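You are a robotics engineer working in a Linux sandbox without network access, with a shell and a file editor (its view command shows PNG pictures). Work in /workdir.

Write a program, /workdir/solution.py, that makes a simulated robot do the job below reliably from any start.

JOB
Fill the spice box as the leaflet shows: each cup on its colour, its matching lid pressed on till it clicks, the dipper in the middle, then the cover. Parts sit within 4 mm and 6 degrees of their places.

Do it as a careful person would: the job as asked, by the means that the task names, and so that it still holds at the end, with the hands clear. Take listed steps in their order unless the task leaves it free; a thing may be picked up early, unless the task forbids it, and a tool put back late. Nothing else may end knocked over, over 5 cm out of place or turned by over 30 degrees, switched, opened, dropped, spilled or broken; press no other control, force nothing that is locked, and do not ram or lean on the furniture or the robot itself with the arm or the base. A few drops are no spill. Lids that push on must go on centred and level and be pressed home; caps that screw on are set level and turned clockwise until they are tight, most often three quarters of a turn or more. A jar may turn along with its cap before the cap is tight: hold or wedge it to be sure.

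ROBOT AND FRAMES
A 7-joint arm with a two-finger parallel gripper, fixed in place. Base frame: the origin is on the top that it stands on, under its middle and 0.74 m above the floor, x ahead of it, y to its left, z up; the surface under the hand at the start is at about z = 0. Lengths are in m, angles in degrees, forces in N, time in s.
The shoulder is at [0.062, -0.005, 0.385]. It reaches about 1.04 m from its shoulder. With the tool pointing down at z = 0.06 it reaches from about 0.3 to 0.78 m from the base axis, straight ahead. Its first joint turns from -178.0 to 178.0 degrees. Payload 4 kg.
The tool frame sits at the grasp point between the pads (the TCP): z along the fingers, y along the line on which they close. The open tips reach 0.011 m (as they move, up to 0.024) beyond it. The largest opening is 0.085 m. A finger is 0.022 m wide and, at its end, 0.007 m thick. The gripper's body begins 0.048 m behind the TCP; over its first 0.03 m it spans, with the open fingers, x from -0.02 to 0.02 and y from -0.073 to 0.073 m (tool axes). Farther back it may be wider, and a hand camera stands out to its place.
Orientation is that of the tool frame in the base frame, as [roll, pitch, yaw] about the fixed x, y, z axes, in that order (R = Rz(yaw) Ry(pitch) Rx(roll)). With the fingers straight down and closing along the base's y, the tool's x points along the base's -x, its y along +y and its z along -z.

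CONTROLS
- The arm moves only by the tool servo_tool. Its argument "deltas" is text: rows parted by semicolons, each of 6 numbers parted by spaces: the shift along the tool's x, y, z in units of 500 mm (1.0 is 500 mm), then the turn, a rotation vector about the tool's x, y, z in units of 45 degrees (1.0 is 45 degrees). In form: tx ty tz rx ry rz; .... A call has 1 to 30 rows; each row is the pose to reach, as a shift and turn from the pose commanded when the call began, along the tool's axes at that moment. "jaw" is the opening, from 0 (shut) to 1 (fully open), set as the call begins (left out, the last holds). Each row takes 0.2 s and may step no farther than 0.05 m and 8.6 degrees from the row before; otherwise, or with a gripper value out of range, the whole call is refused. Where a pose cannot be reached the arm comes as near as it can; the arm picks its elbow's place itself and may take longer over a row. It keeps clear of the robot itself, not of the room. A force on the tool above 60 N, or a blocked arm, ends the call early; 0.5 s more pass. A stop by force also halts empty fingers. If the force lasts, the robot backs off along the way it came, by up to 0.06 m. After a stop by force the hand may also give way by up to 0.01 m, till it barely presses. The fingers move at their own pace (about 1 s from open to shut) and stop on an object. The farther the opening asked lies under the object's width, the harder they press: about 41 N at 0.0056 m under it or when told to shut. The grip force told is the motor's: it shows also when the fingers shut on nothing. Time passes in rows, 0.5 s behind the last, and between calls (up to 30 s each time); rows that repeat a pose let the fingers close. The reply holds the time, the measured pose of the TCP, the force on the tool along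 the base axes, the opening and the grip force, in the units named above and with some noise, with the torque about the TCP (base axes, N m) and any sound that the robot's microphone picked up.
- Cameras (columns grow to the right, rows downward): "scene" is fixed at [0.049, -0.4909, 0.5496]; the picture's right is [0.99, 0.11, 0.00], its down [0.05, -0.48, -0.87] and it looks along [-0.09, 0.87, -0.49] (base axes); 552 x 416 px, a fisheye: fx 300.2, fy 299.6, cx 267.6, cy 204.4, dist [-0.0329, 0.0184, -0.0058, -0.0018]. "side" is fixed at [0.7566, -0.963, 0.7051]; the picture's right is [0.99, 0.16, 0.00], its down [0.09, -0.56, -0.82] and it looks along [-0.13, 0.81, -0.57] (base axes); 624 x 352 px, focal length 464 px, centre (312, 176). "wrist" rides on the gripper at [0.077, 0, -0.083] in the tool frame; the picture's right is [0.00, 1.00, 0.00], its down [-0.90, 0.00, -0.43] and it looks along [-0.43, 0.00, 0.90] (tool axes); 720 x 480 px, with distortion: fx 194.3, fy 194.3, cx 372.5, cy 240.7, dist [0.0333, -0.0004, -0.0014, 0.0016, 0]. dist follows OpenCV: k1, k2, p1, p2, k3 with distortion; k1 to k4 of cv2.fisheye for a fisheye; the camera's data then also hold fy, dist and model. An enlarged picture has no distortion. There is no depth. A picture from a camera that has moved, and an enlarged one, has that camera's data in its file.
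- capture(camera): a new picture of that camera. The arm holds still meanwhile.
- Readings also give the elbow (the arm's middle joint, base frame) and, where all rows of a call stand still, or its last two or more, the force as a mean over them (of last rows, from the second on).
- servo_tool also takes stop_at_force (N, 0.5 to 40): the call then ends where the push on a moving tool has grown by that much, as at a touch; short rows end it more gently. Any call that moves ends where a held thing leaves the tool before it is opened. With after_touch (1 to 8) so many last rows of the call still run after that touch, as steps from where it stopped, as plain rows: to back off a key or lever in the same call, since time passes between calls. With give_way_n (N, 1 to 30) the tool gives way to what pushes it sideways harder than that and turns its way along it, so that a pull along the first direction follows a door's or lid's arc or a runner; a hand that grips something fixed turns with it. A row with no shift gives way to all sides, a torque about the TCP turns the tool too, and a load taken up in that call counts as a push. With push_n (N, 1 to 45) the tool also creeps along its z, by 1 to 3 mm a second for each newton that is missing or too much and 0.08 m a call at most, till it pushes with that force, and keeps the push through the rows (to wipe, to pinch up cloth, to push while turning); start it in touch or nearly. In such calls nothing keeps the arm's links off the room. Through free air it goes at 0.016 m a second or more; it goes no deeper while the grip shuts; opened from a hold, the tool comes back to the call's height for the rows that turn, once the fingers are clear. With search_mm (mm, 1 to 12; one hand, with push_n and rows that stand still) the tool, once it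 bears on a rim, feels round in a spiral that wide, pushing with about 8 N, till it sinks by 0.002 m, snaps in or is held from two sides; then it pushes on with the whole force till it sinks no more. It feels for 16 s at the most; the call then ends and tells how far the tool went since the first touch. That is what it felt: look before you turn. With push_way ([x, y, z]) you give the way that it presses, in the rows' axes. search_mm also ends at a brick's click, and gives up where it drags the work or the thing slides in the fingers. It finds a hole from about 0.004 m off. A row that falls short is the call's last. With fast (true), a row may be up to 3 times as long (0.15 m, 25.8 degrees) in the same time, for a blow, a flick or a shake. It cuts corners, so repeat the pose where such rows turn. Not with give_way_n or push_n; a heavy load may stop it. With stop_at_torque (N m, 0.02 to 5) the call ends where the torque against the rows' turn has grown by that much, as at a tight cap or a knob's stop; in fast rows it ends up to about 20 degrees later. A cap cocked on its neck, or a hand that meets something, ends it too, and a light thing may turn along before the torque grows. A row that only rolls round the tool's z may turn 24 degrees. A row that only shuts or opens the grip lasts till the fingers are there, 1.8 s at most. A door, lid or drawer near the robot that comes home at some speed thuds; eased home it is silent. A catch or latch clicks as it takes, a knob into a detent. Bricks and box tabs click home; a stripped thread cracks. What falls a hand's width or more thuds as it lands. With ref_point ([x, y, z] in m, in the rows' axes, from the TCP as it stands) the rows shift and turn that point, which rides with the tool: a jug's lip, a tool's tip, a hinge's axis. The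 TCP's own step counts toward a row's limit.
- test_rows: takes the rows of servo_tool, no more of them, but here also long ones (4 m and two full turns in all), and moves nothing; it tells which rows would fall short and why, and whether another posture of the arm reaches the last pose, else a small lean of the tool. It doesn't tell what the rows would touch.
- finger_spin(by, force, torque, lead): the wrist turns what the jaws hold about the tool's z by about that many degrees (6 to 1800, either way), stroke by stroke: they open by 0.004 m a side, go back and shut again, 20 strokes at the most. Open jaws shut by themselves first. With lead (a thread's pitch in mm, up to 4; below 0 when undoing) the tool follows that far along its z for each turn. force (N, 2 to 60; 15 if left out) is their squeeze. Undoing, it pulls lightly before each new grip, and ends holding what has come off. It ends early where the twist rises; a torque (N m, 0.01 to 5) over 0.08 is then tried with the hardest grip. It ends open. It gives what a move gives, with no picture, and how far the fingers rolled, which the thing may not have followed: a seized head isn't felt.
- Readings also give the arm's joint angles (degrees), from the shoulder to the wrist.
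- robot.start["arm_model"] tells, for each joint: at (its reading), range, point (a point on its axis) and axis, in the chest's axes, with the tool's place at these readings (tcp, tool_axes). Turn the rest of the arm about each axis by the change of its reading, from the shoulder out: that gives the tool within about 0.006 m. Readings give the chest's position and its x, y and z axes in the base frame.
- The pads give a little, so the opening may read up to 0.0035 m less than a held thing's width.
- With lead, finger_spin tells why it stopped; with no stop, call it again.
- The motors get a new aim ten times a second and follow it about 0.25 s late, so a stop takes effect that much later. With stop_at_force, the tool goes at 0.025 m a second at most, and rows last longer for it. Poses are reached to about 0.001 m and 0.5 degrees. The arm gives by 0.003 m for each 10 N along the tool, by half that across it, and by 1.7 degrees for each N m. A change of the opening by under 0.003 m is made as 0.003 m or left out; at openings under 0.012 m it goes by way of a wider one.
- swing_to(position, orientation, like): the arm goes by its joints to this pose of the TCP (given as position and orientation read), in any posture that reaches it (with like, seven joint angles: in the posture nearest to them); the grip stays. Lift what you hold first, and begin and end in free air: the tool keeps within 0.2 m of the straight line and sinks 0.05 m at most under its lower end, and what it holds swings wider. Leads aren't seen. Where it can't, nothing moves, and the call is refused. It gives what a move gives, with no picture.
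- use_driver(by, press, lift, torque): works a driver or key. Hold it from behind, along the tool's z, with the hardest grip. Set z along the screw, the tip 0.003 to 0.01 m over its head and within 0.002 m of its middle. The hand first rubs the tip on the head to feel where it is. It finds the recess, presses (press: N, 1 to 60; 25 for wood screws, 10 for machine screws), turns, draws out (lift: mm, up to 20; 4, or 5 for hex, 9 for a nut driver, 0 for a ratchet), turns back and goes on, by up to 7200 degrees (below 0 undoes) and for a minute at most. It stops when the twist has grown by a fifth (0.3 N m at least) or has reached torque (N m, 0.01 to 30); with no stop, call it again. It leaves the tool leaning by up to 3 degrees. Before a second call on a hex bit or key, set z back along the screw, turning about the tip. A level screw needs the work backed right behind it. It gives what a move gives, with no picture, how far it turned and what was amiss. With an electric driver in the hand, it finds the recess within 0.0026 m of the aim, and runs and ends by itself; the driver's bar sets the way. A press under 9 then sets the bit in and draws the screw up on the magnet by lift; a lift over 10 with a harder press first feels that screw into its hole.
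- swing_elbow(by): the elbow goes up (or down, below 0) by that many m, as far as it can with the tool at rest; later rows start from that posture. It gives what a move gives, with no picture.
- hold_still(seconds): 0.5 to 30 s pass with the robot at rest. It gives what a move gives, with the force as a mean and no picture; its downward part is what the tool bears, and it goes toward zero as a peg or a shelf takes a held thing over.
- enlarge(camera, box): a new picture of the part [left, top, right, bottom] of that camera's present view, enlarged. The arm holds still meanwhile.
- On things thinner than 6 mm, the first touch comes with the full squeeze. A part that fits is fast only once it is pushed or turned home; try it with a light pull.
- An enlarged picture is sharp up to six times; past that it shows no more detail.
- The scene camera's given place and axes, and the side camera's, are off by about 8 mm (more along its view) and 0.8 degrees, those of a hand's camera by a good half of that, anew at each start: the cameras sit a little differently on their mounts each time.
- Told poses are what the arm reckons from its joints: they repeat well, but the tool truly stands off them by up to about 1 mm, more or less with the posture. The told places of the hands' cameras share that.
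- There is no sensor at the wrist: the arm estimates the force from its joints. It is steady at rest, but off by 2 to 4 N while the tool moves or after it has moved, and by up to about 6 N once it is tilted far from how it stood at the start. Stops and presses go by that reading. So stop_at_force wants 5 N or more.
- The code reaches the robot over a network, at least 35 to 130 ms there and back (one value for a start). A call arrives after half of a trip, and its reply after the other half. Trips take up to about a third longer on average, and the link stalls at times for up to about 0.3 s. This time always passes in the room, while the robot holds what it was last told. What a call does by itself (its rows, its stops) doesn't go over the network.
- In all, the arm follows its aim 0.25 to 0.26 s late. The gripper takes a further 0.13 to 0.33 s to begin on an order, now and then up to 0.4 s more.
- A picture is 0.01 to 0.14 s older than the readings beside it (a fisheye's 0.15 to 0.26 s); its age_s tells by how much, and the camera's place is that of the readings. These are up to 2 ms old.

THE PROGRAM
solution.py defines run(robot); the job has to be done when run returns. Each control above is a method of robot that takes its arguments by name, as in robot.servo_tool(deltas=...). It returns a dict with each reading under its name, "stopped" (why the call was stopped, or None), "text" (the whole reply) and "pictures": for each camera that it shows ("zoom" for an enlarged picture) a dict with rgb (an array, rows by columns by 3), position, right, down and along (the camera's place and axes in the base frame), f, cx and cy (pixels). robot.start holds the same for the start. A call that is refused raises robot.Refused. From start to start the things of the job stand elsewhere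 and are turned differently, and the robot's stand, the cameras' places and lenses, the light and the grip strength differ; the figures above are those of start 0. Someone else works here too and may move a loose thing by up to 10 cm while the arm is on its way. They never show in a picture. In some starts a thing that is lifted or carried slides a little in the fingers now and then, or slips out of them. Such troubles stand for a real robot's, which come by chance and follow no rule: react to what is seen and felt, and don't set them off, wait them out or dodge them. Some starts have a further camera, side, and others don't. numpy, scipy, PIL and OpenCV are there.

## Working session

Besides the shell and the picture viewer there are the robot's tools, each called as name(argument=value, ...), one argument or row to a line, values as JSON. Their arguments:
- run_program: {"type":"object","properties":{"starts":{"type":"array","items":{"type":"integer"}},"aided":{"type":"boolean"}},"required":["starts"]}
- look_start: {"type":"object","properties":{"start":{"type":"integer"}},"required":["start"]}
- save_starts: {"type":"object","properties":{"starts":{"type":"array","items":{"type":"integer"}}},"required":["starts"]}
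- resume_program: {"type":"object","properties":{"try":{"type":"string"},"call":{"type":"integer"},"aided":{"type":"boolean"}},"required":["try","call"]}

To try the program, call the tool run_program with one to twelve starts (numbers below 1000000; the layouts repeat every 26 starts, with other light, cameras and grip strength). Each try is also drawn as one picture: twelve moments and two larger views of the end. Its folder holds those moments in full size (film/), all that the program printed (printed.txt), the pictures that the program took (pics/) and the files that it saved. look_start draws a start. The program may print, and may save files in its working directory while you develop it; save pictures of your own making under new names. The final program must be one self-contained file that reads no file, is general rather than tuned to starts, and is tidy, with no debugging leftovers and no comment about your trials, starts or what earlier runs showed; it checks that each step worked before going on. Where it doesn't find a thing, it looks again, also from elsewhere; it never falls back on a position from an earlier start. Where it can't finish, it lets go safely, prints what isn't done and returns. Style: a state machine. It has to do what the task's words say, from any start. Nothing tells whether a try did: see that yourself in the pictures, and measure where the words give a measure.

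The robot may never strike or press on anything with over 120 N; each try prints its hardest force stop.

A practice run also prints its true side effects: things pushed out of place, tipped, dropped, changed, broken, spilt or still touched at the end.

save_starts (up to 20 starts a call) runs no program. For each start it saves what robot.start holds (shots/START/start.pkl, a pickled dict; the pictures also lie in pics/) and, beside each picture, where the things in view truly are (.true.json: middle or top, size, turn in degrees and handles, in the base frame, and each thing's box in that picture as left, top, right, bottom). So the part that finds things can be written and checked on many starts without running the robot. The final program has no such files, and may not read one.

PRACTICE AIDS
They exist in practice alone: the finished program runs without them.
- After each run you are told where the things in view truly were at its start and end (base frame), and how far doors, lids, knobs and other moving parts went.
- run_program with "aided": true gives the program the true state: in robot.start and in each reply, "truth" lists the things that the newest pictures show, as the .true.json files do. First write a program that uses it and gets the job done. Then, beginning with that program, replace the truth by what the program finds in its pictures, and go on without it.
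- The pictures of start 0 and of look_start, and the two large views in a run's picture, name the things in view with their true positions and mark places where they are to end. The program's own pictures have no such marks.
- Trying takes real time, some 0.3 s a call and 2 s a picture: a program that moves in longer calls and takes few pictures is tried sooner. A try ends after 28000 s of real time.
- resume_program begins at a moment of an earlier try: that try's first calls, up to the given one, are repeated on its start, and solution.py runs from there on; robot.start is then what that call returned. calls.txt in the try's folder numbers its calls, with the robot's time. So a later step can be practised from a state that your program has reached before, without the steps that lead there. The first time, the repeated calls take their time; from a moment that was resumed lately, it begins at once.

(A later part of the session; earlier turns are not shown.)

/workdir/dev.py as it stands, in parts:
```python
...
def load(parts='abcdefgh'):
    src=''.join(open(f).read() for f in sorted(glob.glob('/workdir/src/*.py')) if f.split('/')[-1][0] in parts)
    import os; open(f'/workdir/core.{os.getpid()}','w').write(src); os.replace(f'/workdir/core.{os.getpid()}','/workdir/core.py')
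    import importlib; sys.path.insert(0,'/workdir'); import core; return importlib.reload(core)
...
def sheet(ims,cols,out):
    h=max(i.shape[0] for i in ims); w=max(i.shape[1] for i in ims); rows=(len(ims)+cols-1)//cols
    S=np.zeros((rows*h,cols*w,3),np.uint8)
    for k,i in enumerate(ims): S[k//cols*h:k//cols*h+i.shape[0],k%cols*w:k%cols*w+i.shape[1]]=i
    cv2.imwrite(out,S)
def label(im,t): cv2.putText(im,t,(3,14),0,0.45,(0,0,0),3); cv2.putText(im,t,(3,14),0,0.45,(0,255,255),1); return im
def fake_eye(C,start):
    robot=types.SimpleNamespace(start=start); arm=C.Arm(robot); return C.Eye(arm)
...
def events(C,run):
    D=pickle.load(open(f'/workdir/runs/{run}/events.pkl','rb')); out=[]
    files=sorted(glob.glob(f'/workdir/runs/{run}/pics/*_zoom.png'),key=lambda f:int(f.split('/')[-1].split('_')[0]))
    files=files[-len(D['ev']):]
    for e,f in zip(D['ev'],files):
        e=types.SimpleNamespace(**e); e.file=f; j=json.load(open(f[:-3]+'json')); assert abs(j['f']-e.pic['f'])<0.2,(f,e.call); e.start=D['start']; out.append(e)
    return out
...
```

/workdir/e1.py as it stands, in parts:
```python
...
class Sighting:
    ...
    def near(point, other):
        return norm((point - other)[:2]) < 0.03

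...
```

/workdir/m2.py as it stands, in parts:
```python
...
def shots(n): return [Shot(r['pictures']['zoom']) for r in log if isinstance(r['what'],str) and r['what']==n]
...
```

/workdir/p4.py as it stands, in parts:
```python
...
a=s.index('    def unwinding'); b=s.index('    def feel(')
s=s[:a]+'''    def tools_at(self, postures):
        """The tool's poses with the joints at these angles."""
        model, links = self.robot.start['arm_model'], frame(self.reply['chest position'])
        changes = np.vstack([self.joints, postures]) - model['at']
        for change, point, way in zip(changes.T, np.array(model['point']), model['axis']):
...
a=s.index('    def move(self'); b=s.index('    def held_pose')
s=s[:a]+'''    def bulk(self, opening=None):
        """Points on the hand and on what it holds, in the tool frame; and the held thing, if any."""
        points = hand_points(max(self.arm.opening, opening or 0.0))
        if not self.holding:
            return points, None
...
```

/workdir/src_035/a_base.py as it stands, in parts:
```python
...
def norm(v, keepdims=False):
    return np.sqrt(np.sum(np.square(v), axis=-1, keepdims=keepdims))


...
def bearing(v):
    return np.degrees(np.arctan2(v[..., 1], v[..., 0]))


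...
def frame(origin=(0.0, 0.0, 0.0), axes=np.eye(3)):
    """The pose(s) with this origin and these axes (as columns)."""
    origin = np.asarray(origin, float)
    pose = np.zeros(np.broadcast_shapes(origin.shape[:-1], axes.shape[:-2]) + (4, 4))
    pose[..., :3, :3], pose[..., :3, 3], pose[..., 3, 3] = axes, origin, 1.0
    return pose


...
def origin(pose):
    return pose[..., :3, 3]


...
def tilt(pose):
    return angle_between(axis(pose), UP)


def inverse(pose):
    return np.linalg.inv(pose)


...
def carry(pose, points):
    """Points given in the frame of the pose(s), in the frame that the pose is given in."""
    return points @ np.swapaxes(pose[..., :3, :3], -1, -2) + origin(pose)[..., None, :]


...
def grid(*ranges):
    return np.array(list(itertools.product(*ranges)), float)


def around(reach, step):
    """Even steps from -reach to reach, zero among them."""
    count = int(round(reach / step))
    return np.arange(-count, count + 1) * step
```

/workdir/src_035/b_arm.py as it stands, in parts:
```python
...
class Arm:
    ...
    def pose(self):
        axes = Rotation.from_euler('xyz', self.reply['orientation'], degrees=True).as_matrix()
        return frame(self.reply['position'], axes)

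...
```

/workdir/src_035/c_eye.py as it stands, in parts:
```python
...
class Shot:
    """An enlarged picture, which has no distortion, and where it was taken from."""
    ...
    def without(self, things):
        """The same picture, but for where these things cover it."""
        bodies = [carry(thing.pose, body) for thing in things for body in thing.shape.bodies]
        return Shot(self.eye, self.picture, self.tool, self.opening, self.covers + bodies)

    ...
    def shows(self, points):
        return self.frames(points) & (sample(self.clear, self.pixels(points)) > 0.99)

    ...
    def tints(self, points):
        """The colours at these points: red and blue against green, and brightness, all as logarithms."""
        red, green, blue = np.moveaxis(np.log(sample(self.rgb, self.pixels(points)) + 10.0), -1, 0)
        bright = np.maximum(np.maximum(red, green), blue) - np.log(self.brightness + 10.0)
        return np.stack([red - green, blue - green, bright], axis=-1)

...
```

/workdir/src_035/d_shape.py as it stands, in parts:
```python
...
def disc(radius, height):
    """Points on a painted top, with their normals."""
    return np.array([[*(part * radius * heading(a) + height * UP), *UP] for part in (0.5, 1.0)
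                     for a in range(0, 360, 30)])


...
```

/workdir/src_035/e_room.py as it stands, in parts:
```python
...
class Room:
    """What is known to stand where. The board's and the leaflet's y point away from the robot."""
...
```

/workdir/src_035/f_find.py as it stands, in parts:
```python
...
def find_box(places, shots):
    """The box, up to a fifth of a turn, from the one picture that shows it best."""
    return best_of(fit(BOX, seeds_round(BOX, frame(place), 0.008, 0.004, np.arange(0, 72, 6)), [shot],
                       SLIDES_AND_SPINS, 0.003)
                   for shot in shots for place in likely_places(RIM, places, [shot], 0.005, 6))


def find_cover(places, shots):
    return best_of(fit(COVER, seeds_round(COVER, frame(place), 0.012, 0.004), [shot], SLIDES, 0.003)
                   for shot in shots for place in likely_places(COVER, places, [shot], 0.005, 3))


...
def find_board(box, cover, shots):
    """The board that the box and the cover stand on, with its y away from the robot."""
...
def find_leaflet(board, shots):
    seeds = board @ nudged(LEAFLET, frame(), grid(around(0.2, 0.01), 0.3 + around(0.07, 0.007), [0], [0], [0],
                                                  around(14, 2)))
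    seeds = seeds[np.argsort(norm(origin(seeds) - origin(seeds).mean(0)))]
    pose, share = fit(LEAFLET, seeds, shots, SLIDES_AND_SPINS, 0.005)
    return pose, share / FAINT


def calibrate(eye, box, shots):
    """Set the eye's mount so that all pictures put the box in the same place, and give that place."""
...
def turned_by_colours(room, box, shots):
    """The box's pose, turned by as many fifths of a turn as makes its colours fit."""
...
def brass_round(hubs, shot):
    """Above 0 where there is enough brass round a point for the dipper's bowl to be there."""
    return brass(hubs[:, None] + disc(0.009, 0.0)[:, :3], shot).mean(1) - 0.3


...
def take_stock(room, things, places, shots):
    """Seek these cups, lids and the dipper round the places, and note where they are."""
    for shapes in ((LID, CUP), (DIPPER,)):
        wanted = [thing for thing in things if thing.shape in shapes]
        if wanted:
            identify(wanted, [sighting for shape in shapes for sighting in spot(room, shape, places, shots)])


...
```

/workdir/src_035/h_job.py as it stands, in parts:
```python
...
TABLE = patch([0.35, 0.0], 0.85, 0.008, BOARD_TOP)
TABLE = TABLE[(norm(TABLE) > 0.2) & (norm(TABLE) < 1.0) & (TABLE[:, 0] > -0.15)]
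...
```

```bash
cd /workdir; cat > t70.py <<'E'
from dev import *
fs=sorted(glob.glob('runs/036_start1030/pics/*_zoom.png'))
print([f[-12:-9] for f in fs[:26]])
sel=fs[10:21]+[fs[-1]]
sheet([label(cv2.resize(cv2.imread(f),(480,400)),f[-12:-9]+' '+str(json.load(open(f[:-3]+'json'))['position'])) for f in sel],4,'v/a.png')
E
python3 t70.py; cat src/f_find.py
```

```text
['002', '005', '007', '010', '013', '015', '019', '022', '024', '027', '031', '034', '036', '039', '042', '044', '047', '050', '052', '056', '058', '062', '065', '073', '076', '078']
# ---------------------------------------------------------------------------------------------
# Finding things
# ---------------------------------------------------------------------------------------------

SURE = 0.42                       # the share of its edges from which on a thing counts as seen
FAINT = 0.6                       # the board's and the leaflet's long edges are borne out only this well
LIKELY, CERTAIN = 0.36, 0.43      # the merits from which on a lead to a lost thing is followed up, and believed
KNOB_SHOWS = 0.25                 # the share of a knob's edges that tells a lid from a cup
TINTS = np.array([(0.28, -0.9, 0.1), (0.8, -0.3, -0.1), (0.03, -0.1, 0.15), (-0.3, -0.75, -0.3), (0.1, -0.15, -0.7)])
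TINT_RANGE = ([-0.4, -0.9, -0.7], [0.8, 0.0, 0.15])
SLIDES, SLIDES_AND_SPINS = freedoms((1, 1, 0), (0, 0, 0)), freedoms((1, 1, 0), (0, 0, 1))
RIM = Shape(np.vstack([circle(0.107, 0.0, PAINT, 48), circle(0.107, 0.0115, OUTLINE, 72)]), np.zeros((0, 3)), [],
            hub=0.01, radius=0.11)
KNOB = Shape(LID.edges[LID.edges[:, 2] > 0.02], LID.walls, [], hub=0.024, radius=0.012)
HANDLE = Shape(handle_edges(), np.zeros((0, 3)), [], hub=0.04, radius=0.025, round=False)


def patch(middle, reach, step, height):
    """Points of a level square grid."""
    return grid(middle[0] + around(reach, step), middle[1] + around(reach, step), [height])


def peaks(places, scores, apart, count):
    """The best places, no two of them nearer than apart."""
    found = []
    while len(found) < count and scores.max(initial=0.0) > 0:
        found.append(places[scores.argmax()])
        scores = np.where(norm(places - found[-1]) < apart, 0.0, scores)
    return found


def likely_places(shape, places, shots, blur, count):
    """Where the upright shape looks most like what one of the pictures shows."""
    scores = np.zeros(len(places))
    for shot in shots:
        inside = np.flatnonzero(shot.frames(places + shape.hub * UP))
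        if len(inside):
            scores[inside] = np.maximum(scores[inside], match(shape, frame(places[inside]), [shot], blur))
    return peaks(places, scores, 0.6 * shape.radius, count)


def fit(shape, seeds, shots, freedom, blur):
    """The shape's best pose near the seeds, and the share of its edges that the pictures bear out."""
    shots = [shot for shot in shots if shot.frames(carry(seeds[0], shape.edges[:, :3])).mean() > 0.4]
    if not shots:
        return seeds[0], 0.0
    spread = np.where(np.abs(freedom[:, :3]).any(1, keepdims=True), blur / 0.002, min(1.0, 0.1 / shape.radius))
    return refine(shape, search(shape, seeds, shots, freedom * spread, blur), shots, freedom)


def seeds_round(shape, pose, reach, step, yaws=(0.0,)):
    """The pose, shifted about on the level and spun by each of the yaws."""
    return nudged(shape, pose, grid(around(reach, step), around(reach, step), [0], [0], [0], yaws))


def best_of(fits):
    return max(fits, key=lambda found: found[1], default=(None, 0.0))


def polish(shape, seeds, shots, freedom, keep=12):
    """Like fit, but from many starts: edges that run close together make for false fits near the true one."""
    likely = np.argsort(-match(shape, seeds, shots, 0.001))[:keep]
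    best = best_of(refine(shape, pose, shots, freedom) for pose in seeds[likely])
    steps = 0.7 * np.vstack([freedom, -freedom]) * np.repeat([1.0, 0.04 / shape.radius], 3)
    while True:
        beside = best_of(refine(shape, pose, shots, freedom, (0.001, 0.0008, 0.0008))
                         for pose in nudged(shape, best[0], steps))
        if beside[1] < best[1] + 0.004:
            return best
        best = beside


def find_box(places, shots):
    """The box, up to a fifth of a turn, from the one picture that shows it best."""
    return best_of(fit(BOX, seeds_round(BOX, frame(place), 0.008, 0.004, np.arange(0, 72, 6)), [shot],
                       SLIDES_AND_SPINS, 0.003)
                   for shot in shots for place in likely_places(RIM, places, [shot], 0.005, 6))


def find_cover(places, shots):
    return best_of(fit(COVER, seeds_round(COVER, frame(place), 0.012, 0.004), [shot], SLIDES, 0.003)
                   for shot in shots for place in likely_places(COVER, places, [shot], 0.005, 3))


def slid_to_ends(board, shots):
    """The board's pose, slid along its length to where the pictures show its colour, not the table's."""
    along, across = around(0.7, 0.005), np.append(around(0.12, 0.02), [-0.16, -0.17, -0.18])
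    points = carry(board, grid(along, across, [BOARD_TOP])).reshape(len(along), -1, 3)
    on_board, amid = np.abs(across) < BOARD_HALF[1], np.abs(along)[:, None] < 0.25
    wood = np.zeros(len(along))
    for shot in shots:
        shows, tints = shot.shows(points), shot.tints(points)[..., :2]
        samples = [tints[shows & amid & side] for side in (on_board, ~on_board)]
        if min(map(len, samples)) > 30:
            inside, outside = (np.median(some, 0) for some in samples)
            wood += np.sum(shows * on_board * np.sign(norm(tints - outside) - norm(tints - inside)), axis=1)
    slides = around(0.25, 0.005)
    return board @ frame([slides[np.argmax((np.abs(along - slides[:, None]) < BOARD_HALF[0]) @ wood)], 0.0, 0.0])


def find_board(box, cover, shots):
    """The board that the box and the cover stand on, with its y away from the robot."""
    shots = [shot.without([box, cover]) for shot in shots]
    along = origin(cover.pose) - origin(box.pose)
    yaw = bearing(along * np.sign(np.cross(along, origin(box.pose))[2]))
    seeds = shifted(spin(yaw + around(44, 2))[:, None], origin(box.pose) * [1, 1, 0])
    seeds = (seeds @ frame(grid(around(0.16, 0.04), around(0.136, 0.008), [0]))).reshape(-1, 4, 4)
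    seeds = seeds[np.abs(carry(inverse(seeds), origin(cover.pose)[None])[:, 0, 1]) < BOARD_HALF[1]]
    rough = slid_to_ends(fit(BOARD, seeds, shots, SLIDES_AND_SPINS, 0.005)[0], shots)
    pose, share = fit(BOARD, rough @ frame(grid(around(0.02, 0.004), [0], [0])), shots, SLIDES_AND_SPINS, 0.002)
    return pose, share / FAINT


def find_leaflet(board, shots):
    seeds = board @ nudged(LEAFLET, frame(), grid(around(0.2, 0.01), 0.3 + around(0.07, 0.007), [0], [0], [0],
                                                  around(14, 2)))
    seeds = seeds[np.argsort(norm(origin(seeds) - origin(seeds).mean(0)))]
    pose, share = fit(LEAFLET, seeds, shots, SLIDES_AND_SPINS, 0.005)
    return pose, share / FAINT


def calibrate(eye, box, shots):
    """Set the eye's mount so that all pictures put the box in the same place, and give that place."""
    marks = np.array([SEAT_CIRCLE * heading(b) + BOX.hub * UP for b in SEAT_BEARINGS])
    freedom = freedoms(turns=(0.3, 0.3, 1))
    for reach in (0.021, 0.003):
        seeds = seeds_round(BOX, box, reach, 0.003, around(3, 3))
        fits = [(shot, *best_of(fit(BOX, raised(seeds, height), [shot], freedom, 0.0015)
                                for height in around(0.014, 0.007))) for shot in shots]
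        sightings = [(shot, shot.pixels(carry(polish(BOX, pose[None], [shot], freedom)[0], marks)))
                     for shot, pose, share in fits if share > SURE]

        def unpack(guess):
            mount = eye.told_mount @ shifted(turn(guess[3:6] * 0.5), guess[:3] * 0.005)
            return mount, nudged(BOX, box, 10 * guess[6:] @ SLIDES_AND_SPINS)

        def misses(guess):
            mount, pose = unpack(guess)
            return np.hstack([(shot.pixels(carry(pose, marks), shot.tool @ mount) - seen).ravel()
                              / (0.0005 * shot.scale(origin(box))) for shot, seen in sightings] + [guess])

        solved = least_squares(misses, np.zeros(9), loss='soft_l1')
        if len(sightings) < 3 or np.median(np.abs(solved.fun)) > 3.0:
            raise Trouble('the pictures of the box do not agree')
        eye.mount, box = unpack(solved.x)
    eye.calibrated = True
    return box


def colour_misfits(paint, pose, shots, aslant=45):
    """How unlike each of the five colours these painted points look; None if too few show, at most this aslant."""
    points, normals = carry(pose, paint[:, :3]), paint[:, 3:] @ pose[:3, :3].T
    seen = [shot.shows(points) & (angle_between(normals, origin(shot.pose) - points) < aslant) for shot in shots]
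    tints = np.vstack([shot.tints(points[some]) for shot, some in zip(shots, seen)])
    return norm(np.clip(np.median(tints, 0), *TINT_RANGE) - TINTS) if len(tints) >= 3 else None


def has_its_colour(thing, pose, shot):
    misfits = None if thing.colour is None else colour_misfits(thing.shape.paint, pose, [shot])
    return misfits is None or misfits[thing.colour] < misfits.min() + 0.25


def turned_by_colours(room, box, shots):
    """The box's pose, turned by as many fifths of a turn as makes its colours fit."""
    def misfit(pose):
        total = 0.0
        for cup, lid, seat in zip(room.cups, room.lids, SEAT_BEARINGS):
            paint = LID.paint if lid.placed else CUP.paint if cup.placed else disc(0.017, 0.0)
            height = BOX_FLOOR + LID_ON_CUP * lid.placed
            misfits = colour_misfits(paint, pose @ frame(SEAT_CIRCLE * heading(seat) + height * UP), shots)
            total += 0.5 if misfits is None else misfits[cup.colour]
        return total

    return min(box @ spin(SEAT_BEARINGS - SEAT_BEARINGS[0]), key=misfit)


def find_filled_box(room, shot):
    """The box near where it was, known by its rim and by the cups and lids that it holds."""
    edges = [BOX.edges[norm(BOX.edges[:, :2]) > 0.095]]
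    for cup, lid in zip(room.cups, room.lids):
        seat = SEAT_CIRCLE * heading(SEAT_BEARINGS[cup.colour])
        if cup.placed:
            edges.append(circle(0.0264, BOX_FLOOR + LID_ON_CUP + 0.0084, CREASE, 66, at=seat[:2]) if lid.placed
                         else circle(0.0246, BOX_FLOOR + 0.0417, CREASE, 66, at=seat[:2]))
        else:
            edges.append(BOX.edges[norm((BOX.edges[:, :3] - seat)[:, :2]) < 0.03])
    filled = Shape(np.vstack(edges), BOX.walls, BOX.solids, BOX.hub, BOX.radius, round=False)
    places = likely_places(RIM, patch(origin(room.box.pose), 0.14, 0.005, BOARD_TOP), [shot], 0.004, 3)
    return best_of(fit(filled, seeds_round(filled, frame(place), 0.006, 0.003, np.arange(0, 360, 5)), [shot],
                       SLIDES_AND_SPINS, 0.002) for place in places)


def find_held(shape, grasp, shot):
    """The thing between the pads, where it may have slid and swung since it was gripped."""
    pads = frame((fingertip(grasp.width) - 0.005) * UP)
    slides = grid(around(0.01, 0.002), [0.0], around(0.014, 0.002), around(27, 3))
    seeds = shot.tool @ pads @ shifted(pitch(slides[:, 3]), slides[:, :3]) @ inverse(grasp.tool @ pads)
    freedom = freedoms((1, 0.4, 1), (0.3, 0.6, 0 if shape.round else 0.6))
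    freedom = (freedom.reshape(-1, 3) @ shot.tool[:3, :3].T).reshape(-1, 6)
    slight = (norm(slides[:, :3]) < 0.003) & (np.abs(slides[:, 3]) < 4)
    (pose, share), slid = (polish(shape, some, [shot], freedom, 25) for some in (seeds[slight], seeds[~slight]))
    if slid[1] > share + 0.02:
        pose, share = slid
    return twinned(pose, shot.tool @ inverse(grasp.tool)) if shape.round else pose, share


def settled(shape, pose, shot, levels):
    """The pose moved along the line of sight till the thing rests on a level, unless it is well above."""
    sight = unit(shape.middle(pose) - origin(shot.pose))
    drop = min(np.array(levels) - carry(pose, shape.skin)[:, 2].min(), key=abs)
    return shifted(pose, sight * drop / sight[2]) if drop > -0.015 else pose


def brass(points, shot):
    """From 0 to 1, how deep a yellow the picture shows at these points."""
    red, blue, _ = np.moveaxis(shot.tints(points), -1, 0)
    return np.clip((-0.45 - blue) / 0.4, 0.0, 1.0) * (np.abs(red - 0.35) < 0.33) * shot.shows(points)


def brass_round(hubs, shot):
    """Above 0 where there is enough brass round a point for the dipper's bowl to be there."""
    return brass(hubs[:, None] + disc(0.009, 0.0)[:, :3], shot).mean(1) - 0.3


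def judged(shape, shots, pose, share):
    """A fit; for the dipper, marked down unless its handle is borne out too, for its bowl says little of its turn."""
    if shape is DIPPER:
        face = carry(pose, grid([HANDLE_OFFSET], [-0.001, 0.001], np.linspace(0.025, 0.058, 12)))
        share *= (0.6 + 0.15 * np.mean([brass(face, shot) for shot in shots])
                  + 0.35 * match(HANDLE, pose[None], shots, 0.0003)[0])
    return pose, share


def openness(cup, shot):
    """From -1 to 1, how plainly a cup in this pose shows the line where its spice meets the far wall."""
    eye = carry(inverse(cup), origin(shot.pose)[None])[0] - CUP.hub * UP
    far_wall = 0.0243 * heading(bearing(eye) + 180 + np.linspace(-48, 48, 48))
    points = carry(cup, far_wall + np.multiply.outer(SPICE_LEVEL + around(0.0025, 0.0005), UP)[:, None])
    if not (12 < angle_between(eye, UP) < 72 and shot.shows(points).all()):
        return 0.0
    shades = np.log(sample(shot.smooth, shot.pixels(points))).reshape(len(points), 4, -1, 3).mean(2)
    return np.clip(np.log(np.median(norm(shades[2:] - shades[:-2]).max(0)) / 0.022 + 1e-6), -1.0, 1.0)


def right_way_up(thing, pose, shots):
    """A cup's outside looks the same end for end: the open end is told by the spice in it."""
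    was = UP if thing.pose is None else axis(thing.pose)
    ways = [pose, pose @ shifted(pitch(180.0), 0.0425 * UP)][:1 + (thing.shape is CUP)]
    return max(ways, key=lambda way: sum(openness(way, shot) for shot in shots) + 0.1 * axis(way) @ was)


def attitudes(shape, yaws, lean, rolls):
    """Poses with the shape's hub at the origin: rolled about its axis, which leans toward each of the yaws."""
    ways = grid(yaws, [lean], rolls)
    return spin(ways[:, 0]) @ pitch(ways[:, 1]) @ spin(ways[:, 2]) @ frame(-shape.hub * UP)


def examine(shape, hub, shots, levels, hunch=None):
    """The shape with its hub about there: standing on one of the levels if it fits so, else leaning or lying.

    Gives its pose and the share of its edges that the pictures bear out.
    """
    def seeds(places, *way):
        return shifted(attitudes(shape, *way)[:, None], places).reshape(-1, 4, 4)

    def best(fits):
        return best_of(judged(shape, shots, *found) for found in fits)

    rolls = np.zeros(1) if shape.round else np.arange(0, 360, 10)
    sight, places = hub - origin(shots[-1].pose), patch(hub, 0.009, 0.0015, hub[2])
    standing = best(polish(shape, seeds(places + sight * (level + shape.hub - hub[2]) / sight[2], [0], 0, some),
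                           shots, SLIDES if shape.round else SLIDES_AND_SPINS, 8 if shape.round else 3)
                    for level in levels for some in np.array_split(rolls, min(len(rolls), 9)))
    ways = [([0], 0)] + [([yaw], 18) for yaw in range(0, 360, 60)]
    ways += [(yaw + around(15, 15), lean) for yaw in range(0, 360, 45) for lean in (88, 110) if shape is DIPPER]
    places = patch(hub, 0.009, 0.003 if shape.round else 0.0045, hub[2])
    rough = best(fit(shape, seeds(places, *way, rolls[::2]), shots, freedoms(), 0.0015) for way in ways)[0]
    pose, share = best([polish(shape, rough[None], shots, freedoms())])
    if hunch is not None:           # that it has turned over is believed only if it fits clearly better so
        kept = best([polish(shape, hunch[None], shots, freedoms())])
        if kept[1] > share - 0.1 * (angle_between(axis(kept[0]), axis(pose)) > 60):
            pose, share = kept
    unlike = tilt(pose) > UPRIGHT or abs(pose[2, 3] - standing[0][2, 3]) > 0.005
    return standing if standing[1] > share - (0.05 if unlike else 0.15) else (pose, share)


def knob_share(pose, shots):
    """How well the pictures bear out the knob of a lid in this pose."""
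    return refine(KNOB, pose, shots, SLIDES * 0.1, reaches=(0.001,))[1]


def recognise(thing, shots, levels):
    """The thing's pose from close by; None unless the last picture shows it about where it was."""
    shape = thing.shape
    pose = examine(shape, thing.middle, shots, levels, thing.pose)[0]
    if thing.lost_at is not None:
        pose = right_way_up(thing, pose, shots)
    share = refine(shape, pose, shots[-1:], 0.5 * SLIDES)[1]
    if share < SURE or not has_its_colour(thing, pose, shots[-1]):
        return None
    return twinned(pose, thing.pose) if shape.round else pose


def plainest_view(point, shots):
    """The picture that shows all round the point, and is the nearest to looking from a little aside."""
    return min(shots, key=lambda shot: abs(angle_between(origin(shot.pose) - point, UP) - 20)
               + 200 * np.mean(~shot.shows(point + disc(0.045, 0.0)[:, :3])))


@dataclass(eq=False)
class Sighting:
    shape: Shape
    pose: np.ndarray
    doubts: np.ndarray            # for each colour; under 0 it may be so
    knob: float

    def is_near(self, point):
        return norm((self.shape.middle(self.pose) - point)[:2]) < 0.03


def spot(room, shape, places, shots):
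    """All that looks like this shape round the places on the table, but for the known things."""
    places = places[room.gap(places + 0.03 * UP) > 0.006] + BOARD_TOP / 2 * UP
    if shape is DIPPER:
        hubs = places + shape.hub * UP
        hubs = peaks(hubs, np.max([brass_round(hubs, shot.without(room.known())) for shot in shots], axis=0), 0.025, 4)
    else:
        hubs = [place + shape.hub * UP for place in likely_places(shape, places, shots, 0.003, 18)]
    for hub in hubs:
        shot, levels = plainest_view(hub, shots), room.levels_at(hub, shape)
        pose, share = examine(shape, hub, [shot], levels)
        pose = settled(shape, pose, shot, levels)
        misfits = np.zeros(1) if shape is DIPPER else colour_misfits(shape.paint, pose, [shot])
        if share > SURE - 0.05 and misfits is not None:
            sighting = Sighting(shape, pose, misfits - share, knob_share(pose, [shot]) if shape is LID else 0.0)
            if not any(sighting.is_near(other.middle) for other in room.known()):
                yield sighting


def identify(things, sightings):
    """Share the sightings out among the things. From afar a cup and a lid look alike but for the knob."""
    def doubt(thing, sighting, group):
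        knob = max(other.knob for other in group) - KNOB_SHOWS
        credit = {LID: knob, CUP: -knob, DIPPER: 0.0}[thing.shape]
        if sighting.shape is not thing.shape or credit < -0.07:
            return 0.0
        return min(sighting.doubts[thing.colour or 0] - 2 * min(credit, 0.1), 0.0)

    groups = []                   # each holds the sightings at one spot
    while sightings:
        best = min(sightings, key=lambda one: one.doubts.min() - one.knob)
        groups.append([one for one in sightings if one.is_near(best.shape.middle(best.pose))])
        sightings = [one for one in sightings if one not in groups[-1]]
    costs = [[min(doubt(thing, one, group) for one in group) for thing in things] for group in groups]
    for row, column in zip(*linear_sum_assignment(np.reshape(costs, (len(groups), len(things))))):
        if costs[row][column] < 0:
            things[column].pose = min(groups[row], key=lambda one: doubt(things[column], one, groups[row])).pose


def take_stock(room, things, places, shots):
    """Seek these cups, lids and the dipper round the places, and note where they are."""
    for shapes in ((LID, CUP), (DIPPER,)):
        wanted = [thing for thing in things if thing.shape in shapes]
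        if wanted:
            identify(wanted, [sighting for shape in shapes for sighting in spot(room, shape, places, shots)])


def merit(thing, pose, shot):
    """How far the picture bears out the thing in this pose, colour and all."""
    misfits = None if thing.colour is None else colour_misfits(thing.shape.paint, pose, [shot], 62)
    misfit = 0.0 if misfits is None else 2 * misfits[thing.colour] - misfits.min()
    share = trace(thing.shape, pose[None], [shot], 0.0007)[0]
    return judged(thing.shape, [shot], pose, share)[1] - 0.4 * max(misfit - 0.4, 0.0)


def home_in(thing, seeds, shots):
    """The thing's best pose near the seeds, whichever way it lies."""
    sight = unit(thing.shape.middle(seeds[0]) - origin(shots[-1].pose))
    pose = search(thing.shape, seeds, shots, np.vstack([freedoms((1, 1, 0)), [*0.008 * sight, 0, 0, 0]]), 0.0025, trace)
    return right_way_up(thing, refine(thing.shape, pose, shots, freedoms())[0], shots)


def rummage(room, thing, middle, shot):
    """Poses in which the picture may show a thing that has fallen about there, however it lies; the best first."""
    shape = thing.shape
    blur = np.clip(shape.solids[0][0] / 9, 0.002, 0.005)
    ways = np.vstack([attitudes(shape, np.linspace(0, 360, 1 + int(24 * np.sin(np.radians(lean))), endpoint=False),
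                                lean, [0] if shape.round else range(0, 360, 30))
                      for lean in ((0, 12, 24, 36) if shape is COVER else (0, 20, 45, 70, 90, 112, 135, 157, 180))])
    hubs = np.vstack([patch(middle, 0.22, 1.8 * blur, height) for height in np.arange(0.022, 0.16, 0.03)])
    gap = room.gap(hubs - max(shape.hub - 0.03, 0.0) * UP)
    hubs = hubs[(gap > -0.02) & (gap < 0.04) & shot.shows(hubs)]
    hubs = hubs[brass_round(hubs, shot) > 0] if shape is DIPPER else hubs
    if not len(hubs):
        return []
    scores = np.array([trace(shape, shifted(way, hubs), [shot], blur) for way in ways])
    sights, leads = unit(hubs - origin(shot.pose)), []
    for sight in peaks(sights, scores.max(0), 1.4 * shape.radius, 12):
        near = np.flatnonzero(norm(sights - sight) < 1.4 * shape.radius)
        way, hub = np.unravel_index(np.argsort(-scores[:, near], axis=None)[:60], (len(ways), len(near)))
        pose = home_in(thing, shifted(ways[way], hubs[near[hub]]), [shot])
        leads.append((merit(thing, pose, shot), pose))
    return [pose for worth, pose in sorted(leads, key=lambda lead: -lead[0]) if worth > LIKELY]


def confirm(room, thing, lead, shots):
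    """The thing's pose if a second picture bears out the lead from the first, and it can rest there; else None."""
    shape = thing.shape
    leans = grid([0], [0], [0], around(15, 15), around(15, 15), [0] if shape.round else around(30, 30))
    depths = np.outer(around(0.04, 0.002), unit(shape.middle(lead) - origin(shots[0].pose)))
    pose = home_in(thing, shifted(nudged(shape, lead, leans)[:, None], depths).reshape(-1, 4, 4), shots)
    plain = examine(shape, shape.middle(pose), shots, room.levels_at(origin(pose), shape), pose)[0]
    close = room.unhidden(thing, shape.middle(pose), shots[-1])
    worth, pose = max(((merit(thing, one, close), one) for one in (right_way_up(thing, plain, shots), pose)),
                      key=lambda found: found[0] + 0.05 * (tilt(found[1]) < 0.1))
    body = carry(pose, shape.bodies[0])
    fits = body[:, 2].min() > -0.005 and room.fixed_gap(body.mean(0)[None])[0] > -0.005
    return pose if fits and worth > CERTAIN and room.gap(carry(pose, shape.skin)).min() < 0.01 else None
```

View /workdir/v/a.png

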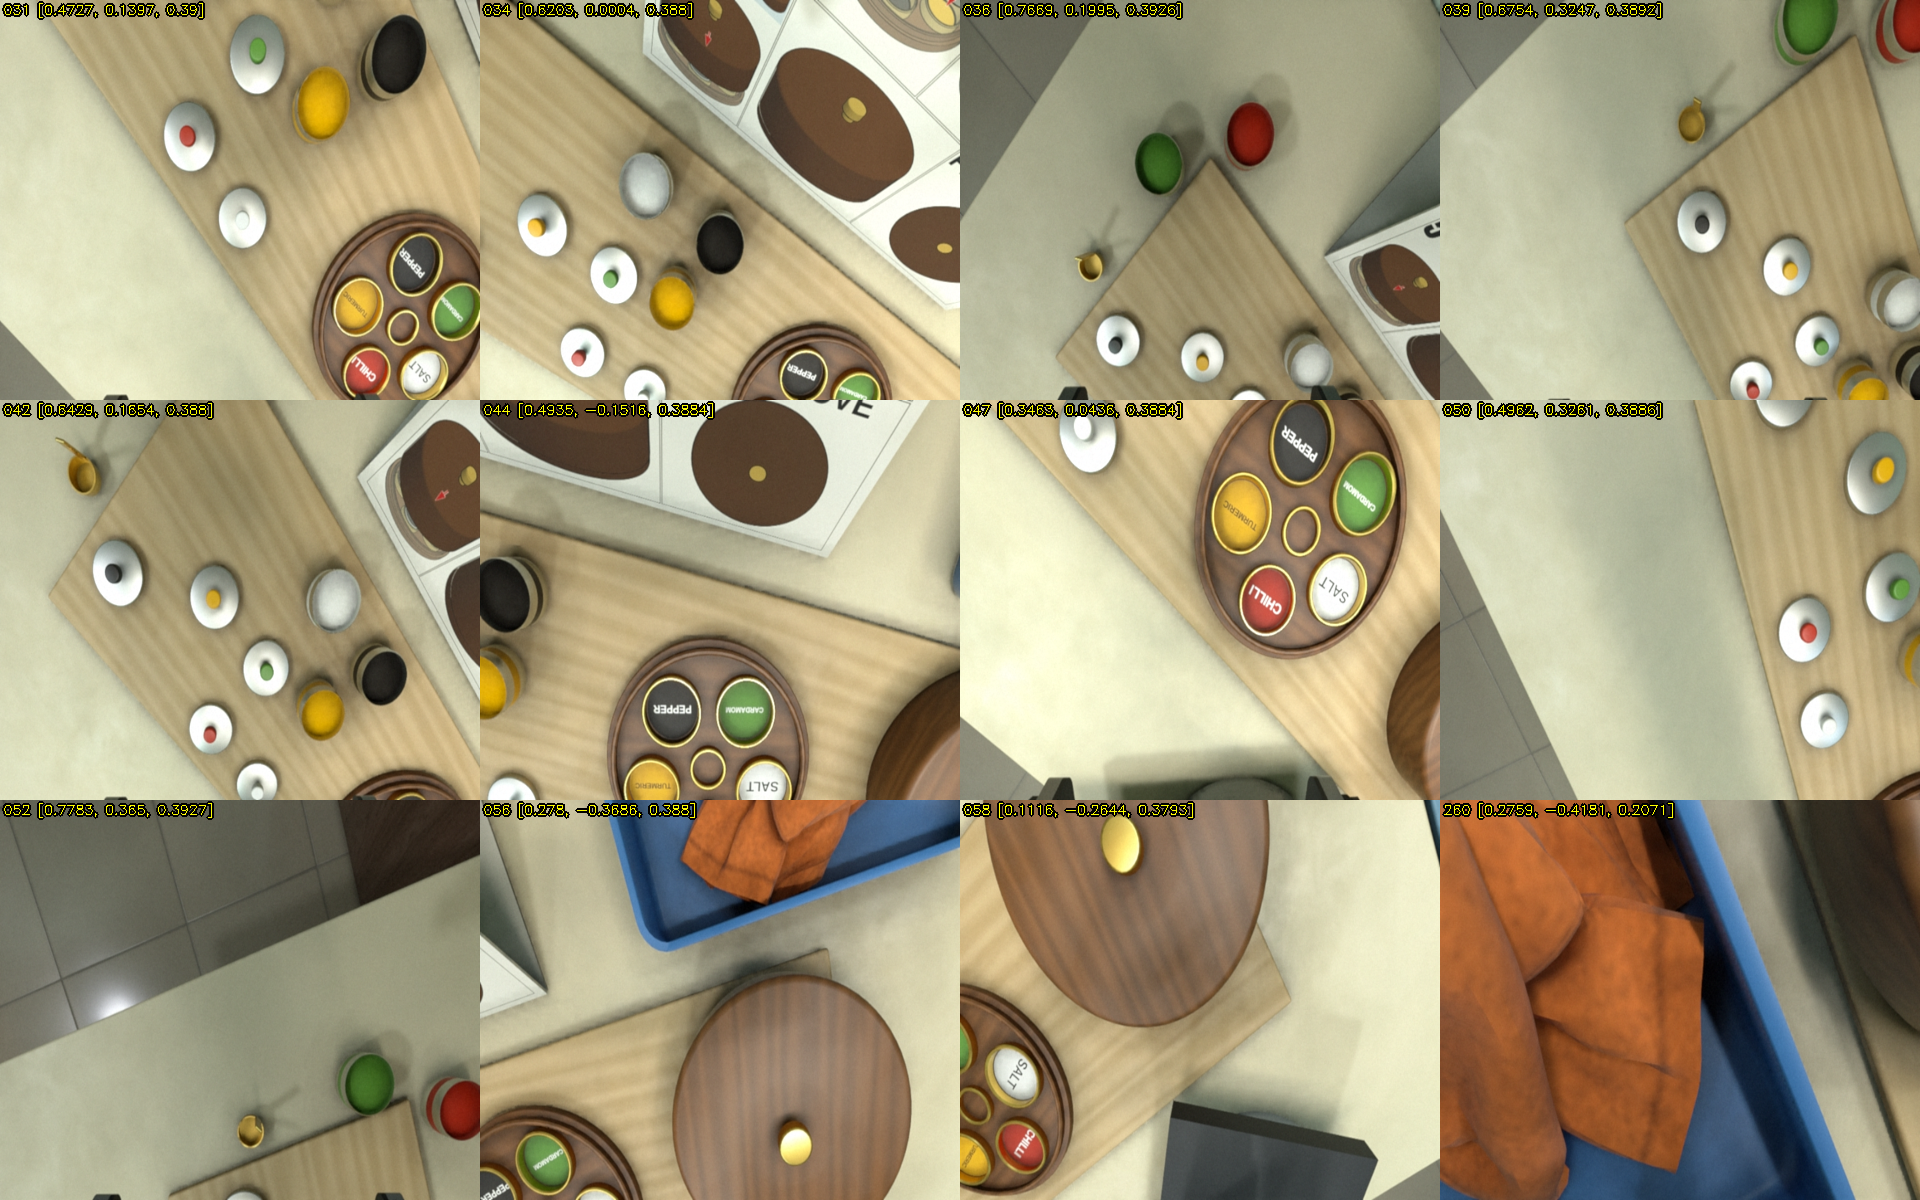

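```bash
cd /workdir; cat > rp.py <<'E'
from dev import *
def replay(C,run,upto='list'):
    """rebuild eye + room from the pictures of a try of the final build"""
    fs=sorted(glob.glob(f'/workdir/runs/{run}/pics/*_zoom.png'))
    lens=json.load(open(f'/workdir/runs/{run}/pics/000_wrist.json')); lens['rgb']=np.zeros((480,720,3),np.uint8)
    cam=lambda j:C.frame(j['position'],C.Rotation.from_matrix(np.column_stack([j[k] for k in('right','down','along')])).as_matrix())
    ref=pickle.load(open('/workdir/runs/024_start45/events.pkl','rb'))['start']
    eye=fake_eye(C,ref); eye.lens=lens
    def shot(f,op=0.085):
        j=json.load(open(f[:-3]+'json')); s=C.Shot(eye,dict(j,rgb=cv2.imread(f)[...,::-1].copy()),cam(j)@C.inverse(eye.told_mount),op); s.name=f[-12:-9]; return s
    S=[shot(f) for f in fs]; room=C.Room()
    whole=[s for s in S[:20] if s.f<260]; near=[s for s in S if s not in whole]
    fresh=lambda L:[s.without([]) for s in L]
    room.box.pose=C.find_box(C.TABLE,fresh(whole[:4]))[0]
    room.box.pose=C.calibrate(eye,room.box.pose,near[:3])
    room.cover.pose=C.find_cover(C.TABLE[C.norm(C.TABLE-C.origin(room.box.pose))>0.2],fresh(whole))[0]
    room.board.pose=C.find_board(room.box,room.cover,fresh(whole))[0]
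    room.leaflet.pose=C.find_leaflet(room.board.pose,fresh(whole))[0]
    room.box.pose=C.calibrate(eye,room.box.pose,near[:6])
    room.box.pose=C.turned_by_colours(room,room.box.pose,fresh(near[3:6]))
    return eye,room,fresh(near[6:]),len(whole)
E
cat > t71.py <<'E'
from rp import *
C=load(); np.set_printoptions(precision=1,suppress=True,linewidth=200)
eye,room,S,n=replay(C,'036_start1030'); print(n,[s.name for s in S[:12]])
for t in (room.box,room.cover,room.board,room.leaflet): print(t.name,C.origin(t.pose)*1000,C.bearing(t.pose[:3,0]))
ex=C.examine
def examine(shape,hub,shots,levels,hunch=None):
    r=ex(shape,hub,shots,levels,hunch)
    if shape is C.DIPPER: print('   hub',hub*1000,shots[0].name,levels,'->',C.origin(r[0])*1000,'t%.0f y%.0f share %.2f'%(C.tilt(r[0]),C.bearing(r[0][:3,0]),r[1]))
    return r
C.examine=examine
places=C.carry(room.board.pose,C.grid(C.around(0.66,0.004),C.around(0.3,0.004),[0.0]))
for k in (4,7,11):
    wanted=[t for t in room.parts if t.pose is None]; print(k,[t.name for t in wanted])
    C.take_stock(room,wanted,places,S[:k])
print([(t.name,None if t.pose is None else (C.origin(t.pose)*1000).round().tolist()) for t in room.parts])
for s in S[:11]:
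    hub=np.array([[0.711,0.329,0.008]])
    if s.shows(hub)[0]: print(s.name,s.tints(hub+C.disc(0.009,0.0)[:,:3]).mean(0).round(2).tolist(),C.brass_round(hub,s).round(2).tolist())
E
OMP_NUM_THREADS=1 python3 t71.py
```

```text
Traceback (most recent call last):
  File "/workdir/t71.py", line 3, in <module>
    eye,room,S,n=replay(C,'036_start1030'); print(n,[s.name for s in S[:12]])
                                                     ^^^^^^
AttributeError: 'Shot' object has no attribute 'name'
```

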